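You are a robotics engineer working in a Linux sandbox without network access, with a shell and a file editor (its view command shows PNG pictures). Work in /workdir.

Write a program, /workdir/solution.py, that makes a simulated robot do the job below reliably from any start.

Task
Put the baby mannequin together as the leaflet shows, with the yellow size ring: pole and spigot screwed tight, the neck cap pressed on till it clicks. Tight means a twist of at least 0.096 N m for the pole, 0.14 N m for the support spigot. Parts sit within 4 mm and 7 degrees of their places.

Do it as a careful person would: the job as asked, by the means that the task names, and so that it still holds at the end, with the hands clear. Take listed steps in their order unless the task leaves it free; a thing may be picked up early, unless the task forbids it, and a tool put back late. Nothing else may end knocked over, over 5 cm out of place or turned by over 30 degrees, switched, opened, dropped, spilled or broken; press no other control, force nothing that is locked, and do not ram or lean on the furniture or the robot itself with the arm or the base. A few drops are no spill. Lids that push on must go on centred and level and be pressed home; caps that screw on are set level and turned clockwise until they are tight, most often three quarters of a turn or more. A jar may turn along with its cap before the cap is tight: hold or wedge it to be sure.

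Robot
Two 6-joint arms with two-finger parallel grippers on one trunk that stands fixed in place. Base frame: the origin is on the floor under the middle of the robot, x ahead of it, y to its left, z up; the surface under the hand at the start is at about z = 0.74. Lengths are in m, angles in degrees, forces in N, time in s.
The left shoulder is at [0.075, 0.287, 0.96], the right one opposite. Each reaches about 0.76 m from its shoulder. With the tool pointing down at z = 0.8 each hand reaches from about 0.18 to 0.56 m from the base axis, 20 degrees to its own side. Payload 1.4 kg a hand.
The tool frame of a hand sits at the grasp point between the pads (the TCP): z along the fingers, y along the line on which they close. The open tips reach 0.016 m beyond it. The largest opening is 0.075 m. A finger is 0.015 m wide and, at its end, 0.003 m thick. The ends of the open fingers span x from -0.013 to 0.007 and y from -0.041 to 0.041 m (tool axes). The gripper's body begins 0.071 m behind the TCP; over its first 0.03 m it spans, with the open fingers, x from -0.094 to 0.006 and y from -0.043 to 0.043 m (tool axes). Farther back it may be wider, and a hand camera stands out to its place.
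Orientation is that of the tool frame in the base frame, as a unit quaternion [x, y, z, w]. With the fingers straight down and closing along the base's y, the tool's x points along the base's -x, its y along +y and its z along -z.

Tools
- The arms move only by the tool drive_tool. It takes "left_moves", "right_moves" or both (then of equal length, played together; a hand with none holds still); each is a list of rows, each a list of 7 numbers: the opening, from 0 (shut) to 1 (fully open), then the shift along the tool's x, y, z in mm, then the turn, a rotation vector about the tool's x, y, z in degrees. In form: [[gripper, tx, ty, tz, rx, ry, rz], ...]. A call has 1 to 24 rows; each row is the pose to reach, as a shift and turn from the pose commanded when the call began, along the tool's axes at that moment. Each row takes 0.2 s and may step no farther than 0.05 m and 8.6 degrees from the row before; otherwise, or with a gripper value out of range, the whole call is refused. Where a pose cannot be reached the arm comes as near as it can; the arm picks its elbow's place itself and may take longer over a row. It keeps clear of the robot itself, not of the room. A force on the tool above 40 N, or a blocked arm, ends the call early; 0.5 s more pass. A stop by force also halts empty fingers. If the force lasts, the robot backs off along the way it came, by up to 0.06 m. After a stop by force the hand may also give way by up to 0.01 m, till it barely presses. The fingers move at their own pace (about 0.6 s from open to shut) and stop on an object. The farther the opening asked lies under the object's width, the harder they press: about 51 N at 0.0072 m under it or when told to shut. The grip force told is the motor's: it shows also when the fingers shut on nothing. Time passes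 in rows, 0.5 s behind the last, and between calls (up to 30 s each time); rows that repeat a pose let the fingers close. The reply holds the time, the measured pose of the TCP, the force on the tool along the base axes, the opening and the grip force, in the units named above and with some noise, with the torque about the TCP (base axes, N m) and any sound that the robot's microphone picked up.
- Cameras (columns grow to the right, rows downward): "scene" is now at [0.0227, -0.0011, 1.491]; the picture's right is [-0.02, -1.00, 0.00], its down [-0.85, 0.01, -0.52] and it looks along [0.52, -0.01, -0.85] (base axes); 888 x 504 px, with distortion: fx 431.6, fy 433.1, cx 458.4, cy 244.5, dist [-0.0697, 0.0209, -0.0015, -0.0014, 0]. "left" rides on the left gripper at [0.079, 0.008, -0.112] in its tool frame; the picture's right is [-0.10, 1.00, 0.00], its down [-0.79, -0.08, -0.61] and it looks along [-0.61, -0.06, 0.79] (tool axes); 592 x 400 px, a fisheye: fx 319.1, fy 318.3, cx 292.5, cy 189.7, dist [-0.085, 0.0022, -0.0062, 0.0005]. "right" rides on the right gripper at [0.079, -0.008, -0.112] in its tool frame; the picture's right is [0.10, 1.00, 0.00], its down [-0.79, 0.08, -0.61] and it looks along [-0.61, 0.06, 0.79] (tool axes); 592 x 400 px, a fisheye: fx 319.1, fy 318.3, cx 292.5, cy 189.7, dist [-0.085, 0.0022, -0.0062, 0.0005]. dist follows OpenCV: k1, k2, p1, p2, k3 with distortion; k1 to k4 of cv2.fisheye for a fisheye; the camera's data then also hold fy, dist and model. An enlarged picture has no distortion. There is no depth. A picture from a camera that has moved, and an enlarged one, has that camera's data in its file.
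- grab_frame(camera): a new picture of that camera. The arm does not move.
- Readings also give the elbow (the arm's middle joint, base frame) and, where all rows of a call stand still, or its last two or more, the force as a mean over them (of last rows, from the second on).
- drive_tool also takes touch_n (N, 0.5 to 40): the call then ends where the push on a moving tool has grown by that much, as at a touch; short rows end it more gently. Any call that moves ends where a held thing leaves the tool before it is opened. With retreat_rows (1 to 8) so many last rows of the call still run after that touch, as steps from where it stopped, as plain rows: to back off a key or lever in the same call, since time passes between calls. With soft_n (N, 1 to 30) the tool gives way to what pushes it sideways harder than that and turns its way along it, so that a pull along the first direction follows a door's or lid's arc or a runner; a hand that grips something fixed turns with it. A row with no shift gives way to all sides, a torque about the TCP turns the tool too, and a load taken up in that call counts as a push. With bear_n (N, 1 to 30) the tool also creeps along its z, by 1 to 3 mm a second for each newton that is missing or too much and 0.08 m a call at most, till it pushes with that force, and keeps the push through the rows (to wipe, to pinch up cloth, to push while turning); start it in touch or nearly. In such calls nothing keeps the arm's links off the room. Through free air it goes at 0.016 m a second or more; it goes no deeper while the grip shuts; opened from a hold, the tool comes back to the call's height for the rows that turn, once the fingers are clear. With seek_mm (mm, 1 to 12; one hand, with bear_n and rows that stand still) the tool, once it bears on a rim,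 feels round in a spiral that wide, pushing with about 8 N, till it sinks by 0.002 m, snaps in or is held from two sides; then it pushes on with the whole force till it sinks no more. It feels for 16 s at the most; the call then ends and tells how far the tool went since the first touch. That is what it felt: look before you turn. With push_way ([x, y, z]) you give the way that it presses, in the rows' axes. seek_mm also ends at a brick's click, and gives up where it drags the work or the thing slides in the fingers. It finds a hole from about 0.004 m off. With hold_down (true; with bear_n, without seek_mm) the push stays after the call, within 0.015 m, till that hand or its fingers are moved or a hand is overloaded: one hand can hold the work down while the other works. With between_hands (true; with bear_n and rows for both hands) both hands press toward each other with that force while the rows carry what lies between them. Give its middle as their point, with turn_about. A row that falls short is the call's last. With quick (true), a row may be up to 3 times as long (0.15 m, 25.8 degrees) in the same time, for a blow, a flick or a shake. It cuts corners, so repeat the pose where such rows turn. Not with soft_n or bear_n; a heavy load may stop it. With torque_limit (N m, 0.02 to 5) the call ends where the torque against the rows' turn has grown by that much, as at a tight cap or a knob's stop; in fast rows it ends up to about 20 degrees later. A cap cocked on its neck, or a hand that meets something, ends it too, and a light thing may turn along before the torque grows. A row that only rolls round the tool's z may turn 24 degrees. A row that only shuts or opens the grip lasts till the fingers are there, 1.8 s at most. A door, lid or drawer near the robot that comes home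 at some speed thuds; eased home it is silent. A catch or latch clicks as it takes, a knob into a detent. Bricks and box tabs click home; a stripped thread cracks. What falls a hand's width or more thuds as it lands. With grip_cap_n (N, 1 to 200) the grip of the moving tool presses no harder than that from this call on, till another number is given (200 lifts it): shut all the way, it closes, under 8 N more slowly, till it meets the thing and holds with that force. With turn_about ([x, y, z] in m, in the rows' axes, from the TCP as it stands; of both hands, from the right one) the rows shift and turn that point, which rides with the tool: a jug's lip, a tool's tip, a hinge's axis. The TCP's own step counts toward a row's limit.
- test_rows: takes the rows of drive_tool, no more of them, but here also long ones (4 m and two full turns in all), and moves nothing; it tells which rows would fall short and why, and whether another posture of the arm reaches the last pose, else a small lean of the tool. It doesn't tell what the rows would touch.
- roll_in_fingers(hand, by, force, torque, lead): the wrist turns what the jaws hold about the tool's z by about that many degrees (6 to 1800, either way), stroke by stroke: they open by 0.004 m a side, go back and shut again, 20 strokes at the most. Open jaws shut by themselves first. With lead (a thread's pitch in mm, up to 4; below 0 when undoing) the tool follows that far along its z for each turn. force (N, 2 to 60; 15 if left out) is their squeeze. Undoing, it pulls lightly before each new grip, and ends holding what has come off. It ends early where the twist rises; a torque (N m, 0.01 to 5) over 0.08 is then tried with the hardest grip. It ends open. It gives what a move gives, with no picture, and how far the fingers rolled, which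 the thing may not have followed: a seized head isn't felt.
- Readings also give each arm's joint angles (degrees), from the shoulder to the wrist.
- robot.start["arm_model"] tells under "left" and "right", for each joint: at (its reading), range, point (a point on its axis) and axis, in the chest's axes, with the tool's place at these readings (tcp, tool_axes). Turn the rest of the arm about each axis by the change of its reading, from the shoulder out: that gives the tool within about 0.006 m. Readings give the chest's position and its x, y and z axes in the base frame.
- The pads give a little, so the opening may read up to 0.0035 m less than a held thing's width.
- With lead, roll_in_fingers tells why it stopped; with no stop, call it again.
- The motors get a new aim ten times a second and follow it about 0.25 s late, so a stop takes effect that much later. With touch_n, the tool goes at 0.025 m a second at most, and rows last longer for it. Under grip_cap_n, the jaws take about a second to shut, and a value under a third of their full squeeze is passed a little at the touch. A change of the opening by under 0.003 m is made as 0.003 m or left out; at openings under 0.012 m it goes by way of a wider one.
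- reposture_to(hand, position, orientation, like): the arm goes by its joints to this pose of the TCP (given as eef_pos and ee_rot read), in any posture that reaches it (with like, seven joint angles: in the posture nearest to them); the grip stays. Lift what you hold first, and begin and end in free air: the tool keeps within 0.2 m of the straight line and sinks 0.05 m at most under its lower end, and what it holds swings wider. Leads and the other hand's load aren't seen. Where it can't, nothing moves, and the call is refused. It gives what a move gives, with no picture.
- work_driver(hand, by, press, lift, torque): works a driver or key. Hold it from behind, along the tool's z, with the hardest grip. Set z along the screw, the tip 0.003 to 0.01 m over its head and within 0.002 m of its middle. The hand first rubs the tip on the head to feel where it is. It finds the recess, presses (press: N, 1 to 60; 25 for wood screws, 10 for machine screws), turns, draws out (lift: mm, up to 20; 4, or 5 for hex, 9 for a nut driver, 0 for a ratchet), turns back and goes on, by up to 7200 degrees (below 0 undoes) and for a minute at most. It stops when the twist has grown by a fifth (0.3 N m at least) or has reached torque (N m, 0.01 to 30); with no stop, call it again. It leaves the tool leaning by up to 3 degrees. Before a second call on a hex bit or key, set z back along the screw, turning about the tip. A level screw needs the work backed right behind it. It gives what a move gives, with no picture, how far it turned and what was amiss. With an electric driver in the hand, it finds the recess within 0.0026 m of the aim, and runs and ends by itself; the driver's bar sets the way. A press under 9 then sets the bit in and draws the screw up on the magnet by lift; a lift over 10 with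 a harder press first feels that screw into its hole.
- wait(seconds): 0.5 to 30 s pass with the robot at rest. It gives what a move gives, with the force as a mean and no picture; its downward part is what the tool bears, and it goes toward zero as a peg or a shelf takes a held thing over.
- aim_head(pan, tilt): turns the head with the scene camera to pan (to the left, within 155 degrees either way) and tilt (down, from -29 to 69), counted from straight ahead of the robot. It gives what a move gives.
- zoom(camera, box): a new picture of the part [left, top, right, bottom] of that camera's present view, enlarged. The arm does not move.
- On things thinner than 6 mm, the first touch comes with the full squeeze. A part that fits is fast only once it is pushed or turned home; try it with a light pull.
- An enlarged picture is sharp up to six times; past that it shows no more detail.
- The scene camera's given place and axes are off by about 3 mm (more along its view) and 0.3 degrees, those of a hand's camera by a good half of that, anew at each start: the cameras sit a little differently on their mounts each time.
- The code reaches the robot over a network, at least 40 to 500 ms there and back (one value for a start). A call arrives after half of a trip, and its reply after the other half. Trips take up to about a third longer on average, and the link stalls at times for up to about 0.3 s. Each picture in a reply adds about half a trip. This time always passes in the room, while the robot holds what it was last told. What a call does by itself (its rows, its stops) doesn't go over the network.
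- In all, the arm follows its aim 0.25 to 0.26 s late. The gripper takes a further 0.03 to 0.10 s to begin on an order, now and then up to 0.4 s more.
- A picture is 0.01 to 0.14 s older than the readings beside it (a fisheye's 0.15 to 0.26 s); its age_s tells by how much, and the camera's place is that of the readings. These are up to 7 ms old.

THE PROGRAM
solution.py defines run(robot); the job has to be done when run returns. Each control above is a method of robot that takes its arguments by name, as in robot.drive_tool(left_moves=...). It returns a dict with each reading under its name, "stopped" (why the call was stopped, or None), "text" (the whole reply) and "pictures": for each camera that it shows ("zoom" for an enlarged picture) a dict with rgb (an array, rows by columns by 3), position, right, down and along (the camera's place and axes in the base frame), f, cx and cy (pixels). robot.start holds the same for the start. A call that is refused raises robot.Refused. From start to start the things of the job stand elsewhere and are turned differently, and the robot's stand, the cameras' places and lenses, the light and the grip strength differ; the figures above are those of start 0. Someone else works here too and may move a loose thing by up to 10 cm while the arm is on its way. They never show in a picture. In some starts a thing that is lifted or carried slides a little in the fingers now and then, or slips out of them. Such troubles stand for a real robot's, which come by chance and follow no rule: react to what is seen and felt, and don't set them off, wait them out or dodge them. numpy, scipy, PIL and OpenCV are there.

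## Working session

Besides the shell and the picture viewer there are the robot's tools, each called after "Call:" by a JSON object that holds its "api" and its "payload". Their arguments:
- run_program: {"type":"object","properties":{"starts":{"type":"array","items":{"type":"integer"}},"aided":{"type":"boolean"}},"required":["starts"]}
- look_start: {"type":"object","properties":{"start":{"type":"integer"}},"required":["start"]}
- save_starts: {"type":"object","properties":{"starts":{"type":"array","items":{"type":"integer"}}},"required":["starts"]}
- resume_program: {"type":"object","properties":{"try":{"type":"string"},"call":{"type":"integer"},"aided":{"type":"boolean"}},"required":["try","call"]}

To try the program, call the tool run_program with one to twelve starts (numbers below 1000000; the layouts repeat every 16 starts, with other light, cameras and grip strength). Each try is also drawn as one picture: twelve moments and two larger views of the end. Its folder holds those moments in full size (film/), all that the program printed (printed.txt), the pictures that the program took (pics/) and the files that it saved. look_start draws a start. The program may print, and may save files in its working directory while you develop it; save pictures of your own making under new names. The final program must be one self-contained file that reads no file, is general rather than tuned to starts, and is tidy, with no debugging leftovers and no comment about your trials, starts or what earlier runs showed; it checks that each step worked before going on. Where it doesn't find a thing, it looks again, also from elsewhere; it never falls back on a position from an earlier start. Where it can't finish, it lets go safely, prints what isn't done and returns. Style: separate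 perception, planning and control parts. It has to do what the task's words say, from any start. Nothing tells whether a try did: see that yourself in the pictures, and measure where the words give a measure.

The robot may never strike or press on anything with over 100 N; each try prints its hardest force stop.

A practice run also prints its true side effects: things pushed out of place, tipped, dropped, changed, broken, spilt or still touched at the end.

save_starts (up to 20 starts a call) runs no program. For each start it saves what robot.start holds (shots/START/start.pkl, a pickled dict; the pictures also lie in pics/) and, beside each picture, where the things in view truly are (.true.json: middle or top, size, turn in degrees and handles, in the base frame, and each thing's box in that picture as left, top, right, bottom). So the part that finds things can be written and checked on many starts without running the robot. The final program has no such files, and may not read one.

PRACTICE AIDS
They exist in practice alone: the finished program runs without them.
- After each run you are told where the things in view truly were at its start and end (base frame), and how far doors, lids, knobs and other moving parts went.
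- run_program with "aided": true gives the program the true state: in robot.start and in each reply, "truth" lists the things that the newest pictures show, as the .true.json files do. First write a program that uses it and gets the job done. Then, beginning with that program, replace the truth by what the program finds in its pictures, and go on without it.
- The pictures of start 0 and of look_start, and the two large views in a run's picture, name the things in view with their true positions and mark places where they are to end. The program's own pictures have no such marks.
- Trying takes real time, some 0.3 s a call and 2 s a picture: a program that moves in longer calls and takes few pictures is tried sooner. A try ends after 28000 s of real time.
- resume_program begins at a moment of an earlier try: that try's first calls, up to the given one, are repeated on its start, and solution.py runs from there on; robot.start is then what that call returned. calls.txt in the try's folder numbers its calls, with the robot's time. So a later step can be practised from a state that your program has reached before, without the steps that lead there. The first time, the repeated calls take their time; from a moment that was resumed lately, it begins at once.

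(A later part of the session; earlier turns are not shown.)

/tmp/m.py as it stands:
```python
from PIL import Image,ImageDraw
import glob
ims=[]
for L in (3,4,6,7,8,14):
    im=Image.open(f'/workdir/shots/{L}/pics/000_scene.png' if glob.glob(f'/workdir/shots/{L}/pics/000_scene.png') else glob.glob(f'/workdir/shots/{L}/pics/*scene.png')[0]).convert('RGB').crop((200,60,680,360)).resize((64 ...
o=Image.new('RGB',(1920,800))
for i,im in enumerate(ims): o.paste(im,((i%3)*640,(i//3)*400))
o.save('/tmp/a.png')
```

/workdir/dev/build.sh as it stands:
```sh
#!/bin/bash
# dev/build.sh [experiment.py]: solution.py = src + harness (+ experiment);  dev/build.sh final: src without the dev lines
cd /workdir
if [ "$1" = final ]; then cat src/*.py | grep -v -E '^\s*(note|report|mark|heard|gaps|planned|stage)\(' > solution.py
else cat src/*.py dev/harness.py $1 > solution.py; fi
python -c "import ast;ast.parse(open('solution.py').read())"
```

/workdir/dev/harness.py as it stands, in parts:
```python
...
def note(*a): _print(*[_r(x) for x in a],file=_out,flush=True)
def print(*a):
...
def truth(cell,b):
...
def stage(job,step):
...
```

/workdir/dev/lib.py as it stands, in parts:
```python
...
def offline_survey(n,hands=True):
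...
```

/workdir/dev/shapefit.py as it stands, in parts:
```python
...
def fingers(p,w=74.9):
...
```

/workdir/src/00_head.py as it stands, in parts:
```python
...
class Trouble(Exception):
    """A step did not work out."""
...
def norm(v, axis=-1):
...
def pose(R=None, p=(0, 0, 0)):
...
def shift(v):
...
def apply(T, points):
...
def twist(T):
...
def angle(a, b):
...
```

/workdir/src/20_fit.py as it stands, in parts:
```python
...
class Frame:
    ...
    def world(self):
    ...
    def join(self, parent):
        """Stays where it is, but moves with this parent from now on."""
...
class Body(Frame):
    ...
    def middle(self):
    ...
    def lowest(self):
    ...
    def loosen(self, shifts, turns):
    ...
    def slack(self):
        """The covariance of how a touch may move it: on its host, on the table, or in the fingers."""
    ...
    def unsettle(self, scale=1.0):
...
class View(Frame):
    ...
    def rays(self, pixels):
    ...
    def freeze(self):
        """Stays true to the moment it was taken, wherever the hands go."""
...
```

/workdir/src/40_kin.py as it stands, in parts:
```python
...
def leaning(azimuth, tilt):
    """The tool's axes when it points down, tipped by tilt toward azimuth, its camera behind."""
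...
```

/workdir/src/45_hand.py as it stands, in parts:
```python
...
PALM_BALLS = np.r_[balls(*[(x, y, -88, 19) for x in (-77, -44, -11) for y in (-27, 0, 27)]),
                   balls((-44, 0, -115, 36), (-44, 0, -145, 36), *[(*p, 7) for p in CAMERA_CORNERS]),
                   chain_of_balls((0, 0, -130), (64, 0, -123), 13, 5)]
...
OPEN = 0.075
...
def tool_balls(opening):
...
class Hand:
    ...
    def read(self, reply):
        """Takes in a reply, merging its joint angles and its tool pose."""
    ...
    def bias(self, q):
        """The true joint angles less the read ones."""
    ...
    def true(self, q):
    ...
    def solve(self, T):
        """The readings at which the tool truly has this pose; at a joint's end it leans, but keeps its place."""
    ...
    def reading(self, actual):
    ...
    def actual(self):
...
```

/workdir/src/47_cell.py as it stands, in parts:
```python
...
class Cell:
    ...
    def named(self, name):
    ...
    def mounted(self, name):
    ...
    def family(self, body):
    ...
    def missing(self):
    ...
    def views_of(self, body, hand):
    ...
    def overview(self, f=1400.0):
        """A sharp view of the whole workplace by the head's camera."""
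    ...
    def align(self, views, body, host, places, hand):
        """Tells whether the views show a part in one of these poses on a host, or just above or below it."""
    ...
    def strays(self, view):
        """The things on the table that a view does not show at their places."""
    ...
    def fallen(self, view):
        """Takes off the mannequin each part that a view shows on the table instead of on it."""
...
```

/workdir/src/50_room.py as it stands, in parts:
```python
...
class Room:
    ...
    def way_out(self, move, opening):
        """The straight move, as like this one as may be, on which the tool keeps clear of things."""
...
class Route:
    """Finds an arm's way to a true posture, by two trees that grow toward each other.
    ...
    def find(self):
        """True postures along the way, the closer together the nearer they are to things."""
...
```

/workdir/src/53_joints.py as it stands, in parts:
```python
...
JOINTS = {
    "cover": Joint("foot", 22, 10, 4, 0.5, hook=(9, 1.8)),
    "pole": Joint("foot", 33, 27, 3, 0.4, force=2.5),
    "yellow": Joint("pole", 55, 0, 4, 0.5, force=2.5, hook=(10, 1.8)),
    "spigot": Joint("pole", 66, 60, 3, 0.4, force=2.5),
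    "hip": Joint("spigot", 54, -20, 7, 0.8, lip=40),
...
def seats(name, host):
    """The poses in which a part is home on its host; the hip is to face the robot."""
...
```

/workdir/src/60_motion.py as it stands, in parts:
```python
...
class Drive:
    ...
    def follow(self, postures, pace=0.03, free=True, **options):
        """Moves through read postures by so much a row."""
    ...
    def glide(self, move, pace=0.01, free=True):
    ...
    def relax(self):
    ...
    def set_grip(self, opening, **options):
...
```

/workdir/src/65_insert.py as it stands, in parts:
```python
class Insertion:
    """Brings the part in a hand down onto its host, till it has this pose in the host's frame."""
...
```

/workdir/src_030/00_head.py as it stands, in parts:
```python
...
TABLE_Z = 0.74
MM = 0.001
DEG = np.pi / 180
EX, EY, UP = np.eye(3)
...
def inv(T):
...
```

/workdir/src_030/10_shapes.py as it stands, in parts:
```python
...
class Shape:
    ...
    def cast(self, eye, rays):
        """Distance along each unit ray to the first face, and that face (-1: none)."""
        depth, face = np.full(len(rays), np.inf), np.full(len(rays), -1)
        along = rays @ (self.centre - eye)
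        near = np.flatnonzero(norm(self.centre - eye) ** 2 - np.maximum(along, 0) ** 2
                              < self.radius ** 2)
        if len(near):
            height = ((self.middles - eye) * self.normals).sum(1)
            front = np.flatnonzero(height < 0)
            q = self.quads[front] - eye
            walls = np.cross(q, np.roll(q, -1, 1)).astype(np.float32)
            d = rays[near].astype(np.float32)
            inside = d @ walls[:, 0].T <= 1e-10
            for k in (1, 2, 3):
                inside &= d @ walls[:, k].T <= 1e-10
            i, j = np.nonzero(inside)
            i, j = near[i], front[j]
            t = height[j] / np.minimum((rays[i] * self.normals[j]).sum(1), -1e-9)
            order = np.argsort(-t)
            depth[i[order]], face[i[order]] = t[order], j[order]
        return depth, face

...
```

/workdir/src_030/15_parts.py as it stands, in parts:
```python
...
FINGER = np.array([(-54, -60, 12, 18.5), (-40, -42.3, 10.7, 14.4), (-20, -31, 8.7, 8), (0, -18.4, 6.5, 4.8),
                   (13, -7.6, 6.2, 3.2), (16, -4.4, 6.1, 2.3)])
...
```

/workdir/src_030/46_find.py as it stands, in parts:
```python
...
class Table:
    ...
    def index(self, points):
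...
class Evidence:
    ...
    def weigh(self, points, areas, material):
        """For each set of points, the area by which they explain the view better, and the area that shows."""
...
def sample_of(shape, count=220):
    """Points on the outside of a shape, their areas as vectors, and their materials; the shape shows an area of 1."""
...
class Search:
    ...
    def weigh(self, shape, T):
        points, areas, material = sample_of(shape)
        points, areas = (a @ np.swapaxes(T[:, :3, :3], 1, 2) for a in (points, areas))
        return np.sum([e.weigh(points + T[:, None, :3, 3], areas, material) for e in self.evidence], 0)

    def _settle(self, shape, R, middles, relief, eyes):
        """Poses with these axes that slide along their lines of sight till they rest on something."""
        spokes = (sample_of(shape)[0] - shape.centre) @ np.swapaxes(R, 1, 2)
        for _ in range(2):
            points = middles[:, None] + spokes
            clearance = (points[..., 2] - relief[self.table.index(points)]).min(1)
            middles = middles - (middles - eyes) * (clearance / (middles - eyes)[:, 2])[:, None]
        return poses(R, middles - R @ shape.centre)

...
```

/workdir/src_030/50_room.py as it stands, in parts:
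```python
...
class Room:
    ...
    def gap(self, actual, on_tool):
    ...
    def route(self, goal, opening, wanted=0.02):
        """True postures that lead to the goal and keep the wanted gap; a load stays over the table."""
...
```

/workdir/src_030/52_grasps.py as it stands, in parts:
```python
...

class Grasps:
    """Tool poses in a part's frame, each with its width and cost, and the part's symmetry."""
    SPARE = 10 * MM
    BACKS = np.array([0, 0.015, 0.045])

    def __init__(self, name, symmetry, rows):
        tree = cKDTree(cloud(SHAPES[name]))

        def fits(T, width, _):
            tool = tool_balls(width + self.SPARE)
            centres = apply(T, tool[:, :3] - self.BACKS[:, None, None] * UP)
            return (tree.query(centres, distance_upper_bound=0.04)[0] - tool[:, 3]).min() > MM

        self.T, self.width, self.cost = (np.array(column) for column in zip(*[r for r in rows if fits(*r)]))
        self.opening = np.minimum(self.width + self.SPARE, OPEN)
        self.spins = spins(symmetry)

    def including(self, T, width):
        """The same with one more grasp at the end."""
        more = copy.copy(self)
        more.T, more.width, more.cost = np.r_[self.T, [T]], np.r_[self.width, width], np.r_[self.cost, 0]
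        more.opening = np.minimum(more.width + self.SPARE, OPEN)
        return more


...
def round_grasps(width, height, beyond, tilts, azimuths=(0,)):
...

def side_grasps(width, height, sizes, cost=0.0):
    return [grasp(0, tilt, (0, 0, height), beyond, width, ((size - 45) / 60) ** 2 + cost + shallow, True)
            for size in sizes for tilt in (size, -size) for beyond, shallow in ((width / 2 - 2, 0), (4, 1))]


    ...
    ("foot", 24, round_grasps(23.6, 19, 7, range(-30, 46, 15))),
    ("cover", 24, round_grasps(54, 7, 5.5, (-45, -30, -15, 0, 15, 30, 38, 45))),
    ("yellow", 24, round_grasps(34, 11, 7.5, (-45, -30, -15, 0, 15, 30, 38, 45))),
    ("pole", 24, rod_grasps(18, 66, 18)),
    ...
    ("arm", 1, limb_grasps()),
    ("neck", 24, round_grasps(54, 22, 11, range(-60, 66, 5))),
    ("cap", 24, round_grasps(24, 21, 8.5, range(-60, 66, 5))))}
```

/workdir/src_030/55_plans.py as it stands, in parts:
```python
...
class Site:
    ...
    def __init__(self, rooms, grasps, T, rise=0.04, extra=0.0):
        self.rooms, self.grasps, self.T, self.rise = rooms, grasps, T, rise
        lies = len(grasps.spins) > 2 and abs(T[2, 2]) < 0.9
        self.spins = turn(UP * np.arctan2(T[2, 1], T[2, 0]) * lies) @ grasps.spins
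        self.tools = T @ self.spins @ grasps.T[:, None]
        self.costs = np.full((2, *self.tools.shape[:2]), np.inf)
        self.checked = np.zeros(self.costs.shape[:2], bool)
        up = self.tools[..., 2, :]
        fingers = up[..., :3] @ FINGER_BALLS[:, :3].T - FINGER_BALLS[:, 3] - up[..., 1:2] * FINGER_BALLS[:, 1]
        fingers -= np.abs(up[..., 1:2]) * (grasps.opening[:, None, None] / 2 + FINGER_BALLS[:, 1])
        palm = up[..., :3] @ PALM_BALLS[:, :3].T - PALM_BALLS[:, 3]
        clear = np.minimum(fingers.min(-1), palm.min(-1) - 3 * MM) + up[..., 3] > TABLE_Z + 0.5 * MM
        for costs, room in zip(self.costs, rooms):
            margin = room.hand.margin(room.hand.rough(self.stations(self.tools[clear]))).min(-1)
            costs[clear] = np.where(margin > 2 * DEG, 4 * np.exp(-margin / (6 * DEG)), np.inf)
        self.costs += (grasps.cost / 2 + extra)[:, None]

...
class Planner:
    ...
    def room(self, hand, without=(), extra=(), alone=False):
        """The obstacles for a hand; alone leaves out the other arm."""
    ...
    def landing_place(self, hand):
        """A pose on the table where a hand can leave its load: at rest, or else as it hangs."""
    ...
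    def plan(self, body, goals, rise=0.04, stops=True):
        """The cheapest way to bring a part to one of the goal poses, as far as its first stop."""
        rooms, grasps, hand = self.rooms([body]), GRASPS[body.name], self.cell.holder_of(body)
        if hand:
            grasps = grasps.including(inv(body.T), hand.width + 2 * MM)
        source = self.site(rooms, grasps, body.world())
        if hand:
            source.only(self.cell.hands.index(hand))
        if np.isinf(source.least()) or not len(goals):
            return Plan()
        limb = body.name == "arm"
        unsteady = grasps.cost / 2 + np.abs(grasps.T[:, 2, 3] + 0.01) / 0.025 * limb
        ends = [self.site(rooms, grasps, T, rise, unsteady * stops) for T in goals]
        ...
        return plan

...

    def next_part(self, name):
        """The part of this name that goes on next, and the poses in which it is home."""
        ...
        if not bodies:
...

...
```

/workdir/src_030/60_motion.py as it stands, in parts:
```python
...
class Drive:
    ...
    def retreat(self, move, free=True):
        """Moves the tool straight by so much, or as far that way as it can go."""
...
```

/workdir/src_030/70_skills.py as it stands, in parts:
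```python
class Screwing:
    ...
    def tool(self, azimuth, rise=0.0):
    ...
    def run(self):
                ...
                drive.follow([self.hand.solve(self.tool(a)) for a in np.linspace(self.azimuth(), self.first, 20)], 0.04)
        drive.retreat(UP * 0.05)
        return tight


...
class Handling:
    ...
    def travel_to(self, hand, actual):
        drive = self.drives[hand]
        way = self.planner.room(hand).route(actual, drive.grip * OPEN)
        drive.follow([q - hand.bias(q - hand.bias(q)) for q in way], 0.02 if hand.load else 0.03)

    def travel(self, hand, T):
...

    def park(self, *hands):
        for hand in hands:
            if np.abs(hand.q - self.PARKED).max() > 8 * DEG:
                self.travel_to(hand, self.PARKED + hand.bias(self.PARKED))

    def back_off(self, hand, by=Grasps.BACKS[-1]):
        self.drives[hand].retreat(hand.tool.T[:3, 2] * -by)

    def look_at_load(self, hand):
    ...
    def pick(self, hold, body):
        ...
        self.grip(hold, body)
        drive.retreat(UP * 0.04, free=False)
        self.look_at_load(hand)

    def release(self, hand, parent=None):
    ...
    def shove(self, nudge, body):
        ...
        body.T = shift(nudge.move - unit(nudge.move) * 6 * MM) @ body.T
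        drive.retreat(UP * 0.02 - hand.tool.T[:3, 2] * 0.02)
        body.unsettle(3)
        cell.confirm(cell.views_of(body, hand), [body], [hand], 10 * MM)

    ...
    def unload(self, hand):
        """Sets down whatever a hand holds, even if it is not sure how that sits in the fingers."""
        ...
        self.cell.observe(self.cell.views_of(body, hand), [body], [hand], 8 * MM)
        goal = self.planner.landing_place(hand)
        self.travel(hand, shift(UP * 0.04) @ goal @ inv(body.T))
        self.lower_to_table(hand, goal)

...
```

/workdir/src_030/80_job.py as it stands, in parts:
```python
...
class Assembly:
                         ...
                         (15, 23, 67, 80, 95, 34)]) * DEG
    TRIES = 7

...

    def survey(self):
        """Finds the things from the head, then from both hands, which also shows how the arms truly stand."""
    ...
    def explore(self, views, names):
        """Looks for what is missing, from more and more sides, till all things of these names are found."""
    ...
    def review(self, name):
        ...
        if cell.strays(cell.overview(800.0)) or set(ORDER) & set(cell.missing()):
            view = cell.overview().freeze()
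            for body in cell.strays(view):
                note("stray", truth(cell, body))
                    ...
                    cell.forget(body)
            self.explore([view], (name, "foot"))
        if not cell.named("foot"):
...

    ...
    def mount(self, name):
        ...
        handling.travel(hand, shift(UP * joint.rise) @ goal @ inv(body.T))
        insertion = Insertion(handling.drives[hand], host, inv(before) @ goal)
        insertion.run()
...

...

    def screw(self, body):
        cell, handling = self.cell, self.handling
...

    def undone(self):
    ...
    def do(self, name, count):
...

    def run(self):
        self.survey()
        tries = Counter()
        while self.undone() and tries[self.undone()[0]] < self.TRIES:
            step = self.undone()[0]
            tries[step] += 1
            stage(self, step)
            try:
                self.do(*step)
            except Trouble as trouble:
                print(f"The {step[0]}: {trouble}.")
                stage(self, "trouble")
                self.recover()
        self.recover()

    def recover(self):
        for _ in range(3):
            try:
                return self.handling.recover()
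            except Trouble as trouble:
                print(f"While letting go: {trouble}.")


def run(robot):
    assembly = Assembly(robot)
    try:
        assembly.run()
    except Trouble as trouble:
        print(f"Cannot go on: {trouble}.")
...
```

View /tmp/a.png

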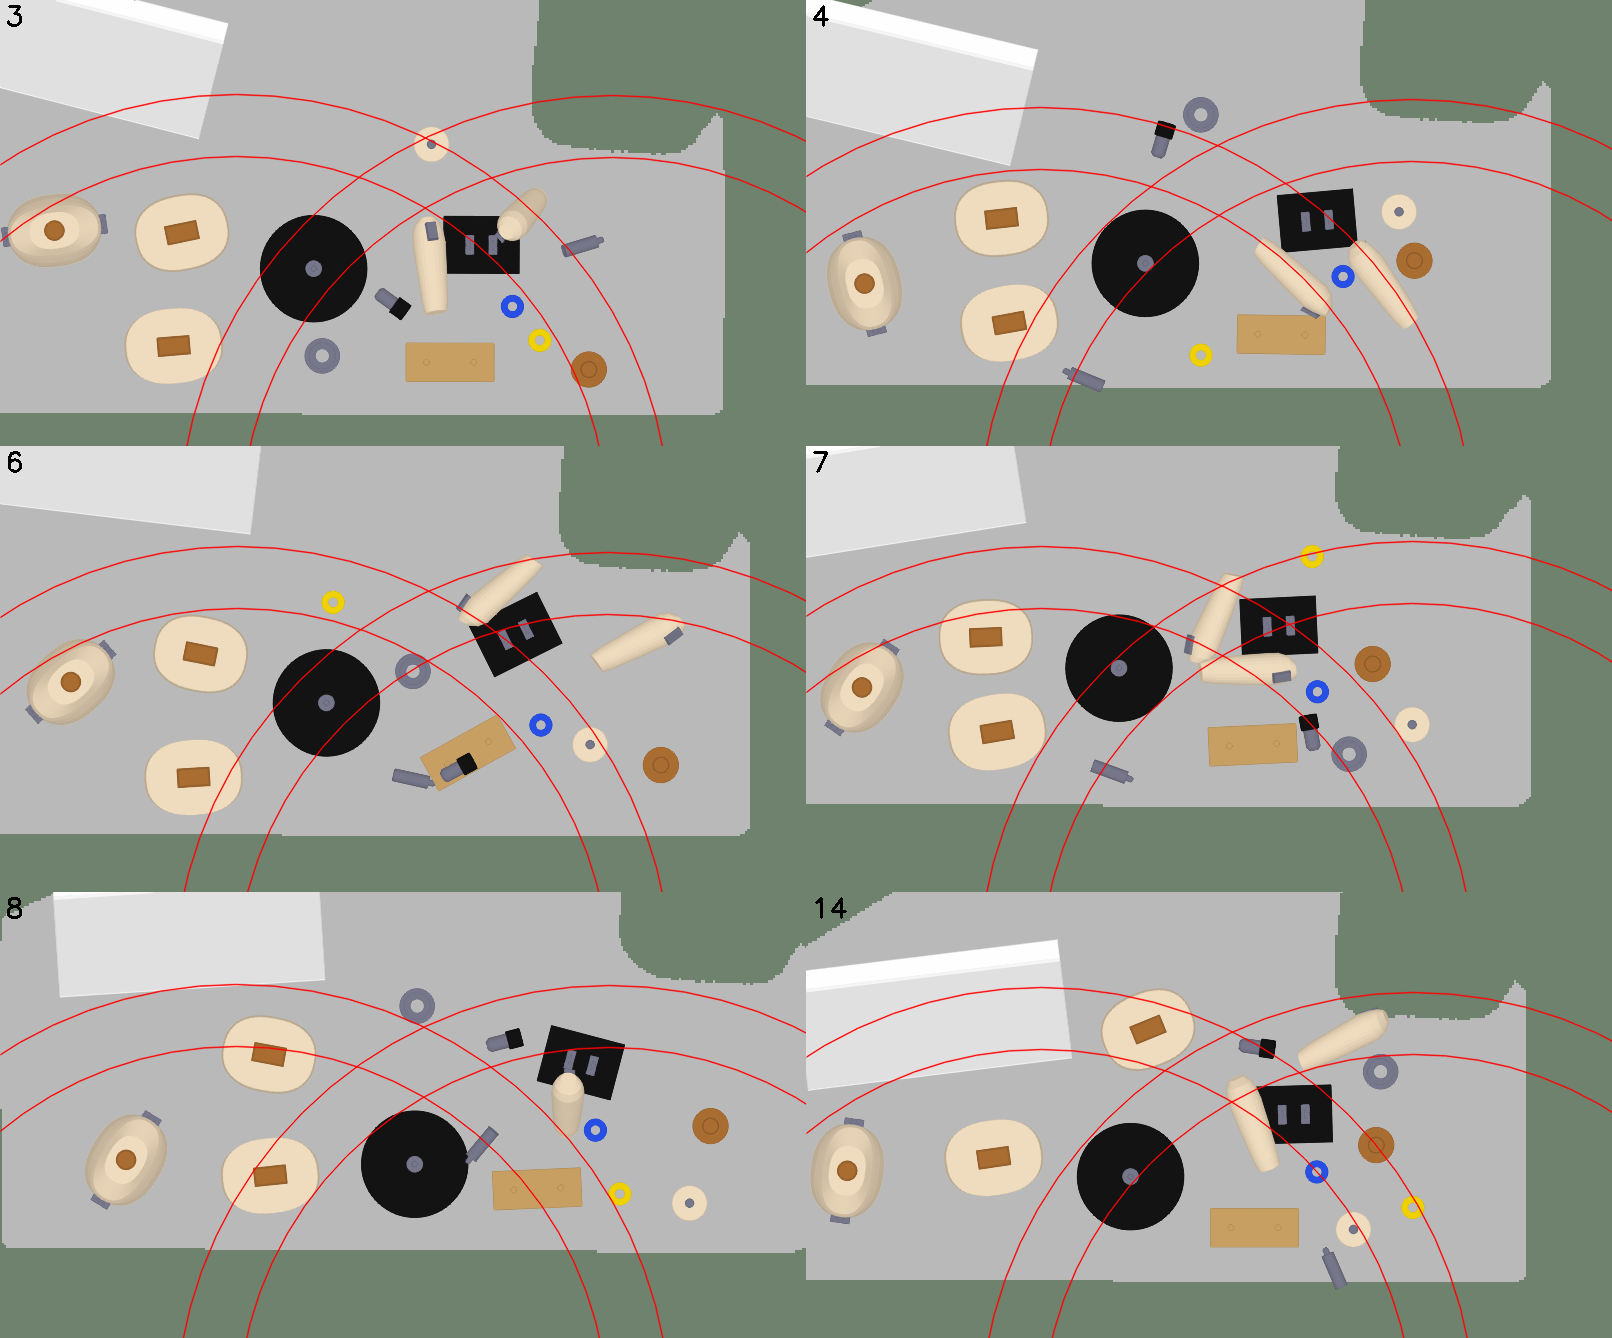

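```bash
cd /workdir && cat > dev/sub.py <<'E'
def sub(p,*pairs):
    p='/workdir/'+p;s=open(p).read()
    for a,b in pairs:
        assert s.count(a)==1,(p,a,s.count(a));s=s.replace(a,b)
    open(p,'w').write(s)
def cut(p,a,b,new):
    p='/workdir/'+p;s=open(p).read();assert s.count(a)==1,(a,s.count(a));i=s.index(a);j=s.index(b,i) if b else len(s);open(p,'w').write(s[:i]+new+s[j:])
E
python - <<'E'
import sys;sys.path.insert(0,'dev')
from sub import *
sub('src/52_grasps.py',
('''def side_grasps(''','''def far_grasps(width, height, shorts, tilts=(41, 44, 47, 50, 53)):
    """For a part at arm's length: the fingers' lower corners at this height, and so far short of its middle."""
    return [(pose(leaning(0, tilt * DEG), np.array([-short, 0, height]) * MM) @ shift(-CORNER), width * MM,
             (tilt / 60) ** 2 + 1 + max(short + 2, 0) / 4) for tilt in tilts for short in shorts]


def side_grasps('''),
('''("cover", 24, round_grasps(54, 7, 5.5, (-45, -30, -15, 0, 15, 30, 38, 45))),''',
 '''("cover", 24, round_grasps(54, 7, 5.5, (-45, -30, -15, 0, 15, 30, 38)) + far_grasps(54, 2, (-2, 4, 9))),'''),
('''("yellow", 24, round_grasps(34, 11, 7.5, (-45, -30, -15, 0, 15, 30, 38, 45))),''',
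 '''("yellow", 24, round_grasps(34, 11, 7.5, (-45, -30, -15, 0, 15, 30, 38, 45)) + far_grasps(34, 6, (-2, 3, 7))),'''),
('''("neck", 24, round_grasps(54, 22, 11, range(-60, 66, 5))),''',
 '''("neck", 24, round_grasps(54, 22, 11, range(-60, 66, 5)) + far_grasps(54, 22, (-2, 4, 9), range(44, 60, 3))),'''),
('''("cap", 24, round_grasps(24, 21, 8.5, range(-60, 66, 5))))}''',
 '''("cap", 24, round_grasps(24, 21, 8.5, range(-60, 66, 5)) + far_grasps(24, 16, (0, 4), range(44, 60, 3))))}'''),
('''class Grasps:''','''CORNER = np.array([FINGER[-1, 2], 0, FINGER[-1, 0]]) * MM


class Grasps:'''))
sub('src/55_plans.py',
('''        palm = up[..., :3] @ PALM_BALLS[:, :3].T - PALM_BALLS[:, 3]
        clear = np.minimum(fingers.min(-1), palm.min(-1) - 3 * MM) + up[..., 3] > TABLE_Z + 0.5 * MM
''','''        palm = (up[..., :3] @ PALM_BALLS[:, :3].T - PALM_BALLS[:, 3]).min(-1) + up[..., 3] - TABLE_Z
        clear = (fingers.min(-1) + up[..., 3] > TABLE_Z + 0.5 * MM) & (palm > 3 * MM)
'''),
('''            costs[clear] = np.where(margin > 2 * DEG, 4 * np.exp(-margin / (6 * DEG)), np.inf)
''','''            strain = 4 * np.exp(-margin / (6 * DEG)) + 6 * np.exp(-margin / (1.5 * DEG)) + 4 * np.exp(-palm[clear] / (6 * MM))
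            costs[clear] = np.where(margin > 2 * DEG, strain, np.inf)
'''),
('''        unsteady = grasps.cost / 2 + np.abs''','''        unsteady = grasps.cost / 2 + (grasps.cost / 2) ** 3 + np.abs'''),
('''    def next_part(self, name):''','''    def lift(self, body):
        """How far a part has to go straight up if it is on its host; else nothing."""
        joint = JOINTS.get(body.name)
        hosts = self.cell.mounted(joint.host) if joint else []
        gaps = [(body.world() - T)[:3, 3] for host in hosts for T in seats(body.name, host)]
        return max([joint.rise - gap[2] for gap in gaps if norm(gap[:2]) < 0.012 and gap[2] > -0.015] + [0])

    def next_part(self, name):'''))
sub('src/70_skills.py',
('''        drive.retreat(UP * 0.05)
''','''        drive.glide(UP * 0.025)
'''),
('''        way = self.planner.room(hand).route(actual, drive.grip * OPEN)
        drive.follow([q - hand.bias(q - hand.bias(q)) for q in way], 0.02 if hand.load else 0.03)
''','''        way = Route(self.planner.room(hand), actual, drive.grip * OPEN).find()
        drive.follow([hand.reading(q) for q in way], 0.028 if hand.load else 0.04)
'''),
('''    def back_off(self, hand, by=Grasps.BACKS[-1]):
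        self.drives[hand].retreat(hand.tool.T[:3, 2] * -by)
''','''    def retreat(self, hand, move, free=True):
        """Moves a hand straight out, this way as far as there is room for that."""
        self.drives[hand].glide(self.planner.room(hand).way_out(move, hand.width), free=free)

    def back_off(self, hand, by=Grasps.BACKS[-1]):
        self.retreat(hand, hand.tool.T[:3, 2] * -by)

    def lift(self, hand):
        """Takes a load straight up off its host, or else up from where it lies."""
        height = self.planner.lift(hand.load)
        if height:
            self.drives[hand].glide(UP * height, 0.005, free=False)
        else:
            self.retreat(hand, UP * 0.04, free=False)
'''),
('''        drive.retreat(UP * 0.04, free=False)
        self.look_at_load(hand)''','''        self.lift(hand)
        self.look_at_load(hand)'''),
('''        drive.retreat(UP * 0.02 - hand.tool.T[:3, 2] * 0.02)
''','''        drive.glide(UP * 0.012 - hand.tool.T[:3, 2] * 0.012)
        self.back_off(hand, 0.03)
'''),
('''        goal = self.planner.landing_place(hand)
''','''        if self.planner.lift(body) > 0.01 or body.lowest() < TABLE_Z + 0.01:
            self.lift(hand)
        goal = self.planner.landing_place(hand)
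'''))
cut('src/70_skills.py','    def recover(self):',None,'''    def recover(self, hand):
        """Leaves a hand empty and parked."""
        drive = self.drives[hand]
        drive.relax()
        if hand.load:
            self.unload(hand)
        elif np.abs(hand.q - self.PARKED).max() > 8 * DEG:
            if hand.width > 4 * MM and drive.grip == 0:
                drive.set_grip(hand.width + Grasps.SPARE)
            if self.planner.room(hand).gap(hand.actual(), tool_balls(hand.width)) < 0.015:
                self.back_off(hand)
        self.park(hand)
''')
cut('src/80_job.py','        insertion = Insertion(','    def screw(','''        insertion = Insertion(handling.drives[hand], self.planner.room(hand), host, inv(before) @ goal)
        insertion.run()
        handling.release(hand, host)
        self.check_seat(body, insertion.seat, hand)

    def check_seat(self, body, seat, hand):
        """Takes a part for loose again if it is seen not to be home."""
        cell, host, height = self.cell, body.parent, body.T[2, 3] - seat[2, 3]
        body.T = seat.copy()
        for member in cell.family(body):
            member.unsettle()
        body.loosen(2, 2.5)
        places = [seat] + [shift(UP * height) @ seat] * bool(height > 4 * MM)
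        in_line = cell.align(cell.views_of(body, hand), body, host, places, hand)
        off, askew = norm(apply(body.T - seat, body.shape.centre)), angle(body.T[:3, 2], UP)
        note("  seat", in_line, off / MM, askew / DEG, truth(cell, body), truth(cell, host))
        if body.name != "cap" and (body.T[2, 3] - seat[2, 3] > 3.5 * MM if in_line else off > 5 * MM or askew > 7 * DEG):
            body.join(None)
            raise Trouble(f"the {body.name} is not home")
        body.T, body.spread = seat, body.slack()

''')
cut('src/80_job.py','    def run(self):','def run(robot):','''    def run(self):
        self.survey()
        tries = Counter()
        while self.undone() and tries[self.undone()[0]] < self.TRIES:
            step = self.undone()[0]
            tries[step] += 1
            stage(self, step)
            try:
                self.do(*step)
            except Trouble as trouble:
                print(f"The {step[0]}: {trouble}.")
                stage(self, "trouble")
                self.recover()
            if not self.undone():
                self.recover()
                self.cell.fallen(self.cell.overview())

    def recover(self):
        """Leaves both hands empty and parked, the empty ones first."""
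        for hand in sorted(self.cell.hands, key=lambda hand: hand.load is not None) * 3:
            try:
                if hand.load or not self.handling.parked(hand):
                    self.handling.recover(hand)
            except Trouble as trouble:
                print(f"While letting go: {trouble}.")


''')
sub('src/70_skills.py',
('''    def park(self, *hands):
        for hand in hands:
            if np.abs(hand.q - self.PARKED).max() > 8 * DEG:
''','''    def parked(self, hand):
        return np.abs(hand.q - self.PARKED).max() < 8 * DEG

    def park(self, *hands):
        for hand in hands:
            if not self.parked(hand):
'''),
('''        elif np.abs(hand.q - self.PARKED).max() > 8 * DEG:
''','''        else:
'''))
sub('src/80_job.py',
('''            view = cell.overview().freeze()
''','''            view = cell.overview().freeze()
'''),
('''            self.explore([view], (name, "foot"))''','''            cell.fallen(view)
            self.explore([view], (name, "foot"))'''),
('TRIES = 7','TRIES = 10'))
E
export OMP_NUM_THREADS=1 OPENBLAS_NUM_THREADS=1; python dev/lint.py; (timeout 550 python dev/dry.py 3 6 8 > /tmp/d1.txt 2>&1 &  timeout 550 python dev/dry.py 4 7 14 > /tmp/d2.txt 2>&1; wait); cat /tmp/d1.txt /tmp/d2.txt
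```

```text
unknown attrs ['dirname', 'format_exc', 'fromarray', 'getcwd', 'getrusage', 'grab_frame', 'new', 'paste', 'process_time', 'ru_maxrss', 'zoom']
unused ['__getattr__', 'on_level']
3 r[0.44, 0.64] | cover 2.2L | pole 0.8R sl235 | yellow 1.5L | spigot 1.5L sl235 [early neck 2.6L 5/6 [0.34 0.1 ] ] | hip 0.4L | waist 0.4L | chest 1.2L | arm 3.1LR | arm 5.8RL | neck 1.5L | cap 1.7L
6 foot [0.396 0.164] 0.1L r[0.36, 0.58] | cover 2.6L | pole 2.7R sl235 | yellow 2.0L | spigot 3.2L sl235 | hip 0.3L | waist 0.4L | chest 1.0L | arm 3.7RL | arm nudge r [-0.02   0.073] t63 8.0RL (10s) | neck 2.5L | cap 4.9R, 1.4L
8 foot [0.427 0.057] 0.2L r[0.43, 0.51] | cover nudge l [-0.102  0.027] t63 3.3L | pole 0.1L sl235 | yellow 1.3R | spigot 4.5R sl235 | hip 0.4L | waist 0.6L | chest 1.1L | arm 0.1R | arm missing | neck 2.5R | cap 2.9R
4 foot [0.441 0.138] 0.1L r[0.43, 0.58] | cover nudge l [-0.102  0.027] t63 3.6L | pole 5.6L, 0.3L sl235 | yellow 1.0L | spigot 0.9L sl235 | hip 0.4L | waist 0.4L | chest 1.1L | arm 3.7LR | arm 10.0RL | neck 5.4R, 1.6L | cap 5.2R, 1.7L
7 foot [0.482 0.126] 0.3L r[0.46, 0.59] | cover 3.1R | pole 3.1L sl235 | yellow 6.0R | spigot 1.3L sl85 [early arm 2.0L 223/230 [ 0.42 -0.21] ] | hip 0.5L (18s) | waist 0.6L | chest 1.3L | arm 4.9RL | arm 3.8LR | neck 5.2R, 1.7L | cap 5.8R, 2.1L
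14 r[0.42, 0.61] | cover 3.2R | pole 0.6L sl235 | yellow 1.9R | spigot [aside arm 1.9R 225/225 [ 0.43 -0.36] ] nudge l [ 0.023 -0.04 ] t55 8.6R, 0.6R sl235 (45s) | hip 0.3L | waist 1.5L | chest 1.1L | arm 3.1R | arm 7.2RL | neck 1.4L | cap 3.7L
```

```bash
cd /workdir && export OMP_NUM_THREADS=1 OPENBLAS_NUM_THREADS=1; python - <<'E'
import sys;sys.path.insert(0,'dev')
from sub import *
sub('src/46_find.py',('''        points, areas, material = sample_of(shape)
''','''        if len(T) > 200:
            return np.concatenate([self.weigh(shape, part) for part in np.array_split(T, len(T) // 200 + 1)], 1)
        points, areas, material = sample_of(shape)
'''),
('''        spokes = (sample_of(shape)[0] - shape.centre) @ np.swapaxes(R, 1, 2)
''','''        spokes = (sample_of(shape)[0] - shape.centre).astype(np.float32) @ np.swapaxes(R, 1, 2).astype(np.float32)
'''),
('''            points = middles[:, None] + spokes
''','''            points = middles[:, None].astype(np.float32) + spokes
'''))
sub('src/10_shapes.py',('''            d = rays[near].astype(np.float32)
            inside = d @ walls[:, 0].T <= 1e-10
            for k in (1, 2, 3):
                inside &= d @ walls[:, k].T <= 1e-10
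            i, j = np.nonzero(inside)
''','''            parts = np.array_split(rays[near].astype(np.float32), len(near) // 1500 + 1)
            i, j = np.nonzero(np.concatenate([functools.reduce(np.maximum, (part @ walls[:, k].T for k in range(4)))
                                              <= 1e-10 for part in parts]))
'''))
E
python /tmp/m.py; dev/build.sh && python dev/lint.py
```

```text
Viewsharpen 275 221 3.1
Evidenceadd 294 271 4.1
Evidence__init__ 314 297 4.6
Evidenceadd 322 303 8.8
Evidence__init__ 339 322 9.3
survey 342 250 15.8
Searchguesses 372 346 21.1
seek 372 293 36.6
unknown attrs ['dirname', 'format_exc', 'fromarray', 'getcwd', 'getrusage', 'grab_frame', 'new', 'paste', 'process_time', 'ru_maxrss', 'zoom']
unused ['START', '__getattr__', 'on_level']
```

```bash
cd /workdir && export OMP_NUM_THREADS=1 OPENBLAS_NUM_THREADS=1; cat > /tmp/t.py <<'E'
import sys;sys.path.insert(0,'/workdir/dev')
import lib
from lib import *
c,views=offline_survey(32,False);v=views[0]
print([b.name for b in c.strays(v)])
foot,cover=c.named('foot')[0],c.named('cover')[0];h=c.hands[0]
T=cover.T.copy();print(c.align([v],cover,foot,[JOINTS['cover'].seat],h),norm((cover.T-T)[:3,3]))
cover.parent,cover.T=foot,JOINTS['cover'].seat.copy();c.fallen(v);print(c.missing())
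p=Planner(c);print(p.room(h).way_out(UP*.04,.05),p.lift(c.named('pole')[0]))
T=h.tool.T;print((h.solve(T)-h.q)/DEG);q=h.q.copy();q[3]=91*DEG;T=h.true(q);s=h.solve(T);print(s/DEG,twist(inv(T)@h.true(s))*1e3)
E
python /tmp/t.py 2>&1 | cut -c1-200 | tail -12
```

```text
  seek 1 ['<yellow [ 402 -486  749] t0>', '<neck [ 356 -368  762] t0>', '<arm [541  46 763] t68>', '<cap [ 506 -361  754] t0>', '<blue [ 467 -291  749] t0>', '<spigot [ 603 -112  754] t94>', '<pole [ 
[]
  align 0.7249291274952697 [np.float64(0.10789035111808355)]
False 2.7677458600982486e-05
['cover']
[0.   0.   0.04] 0
[ 0.     0.     0.     0.001  0.    -0.   ]
[-61.895  -0.844  99.492  87.     89.981  -0.032] [   0.161    0.      -0.165   -0.284 -103.217   -0.003]
```

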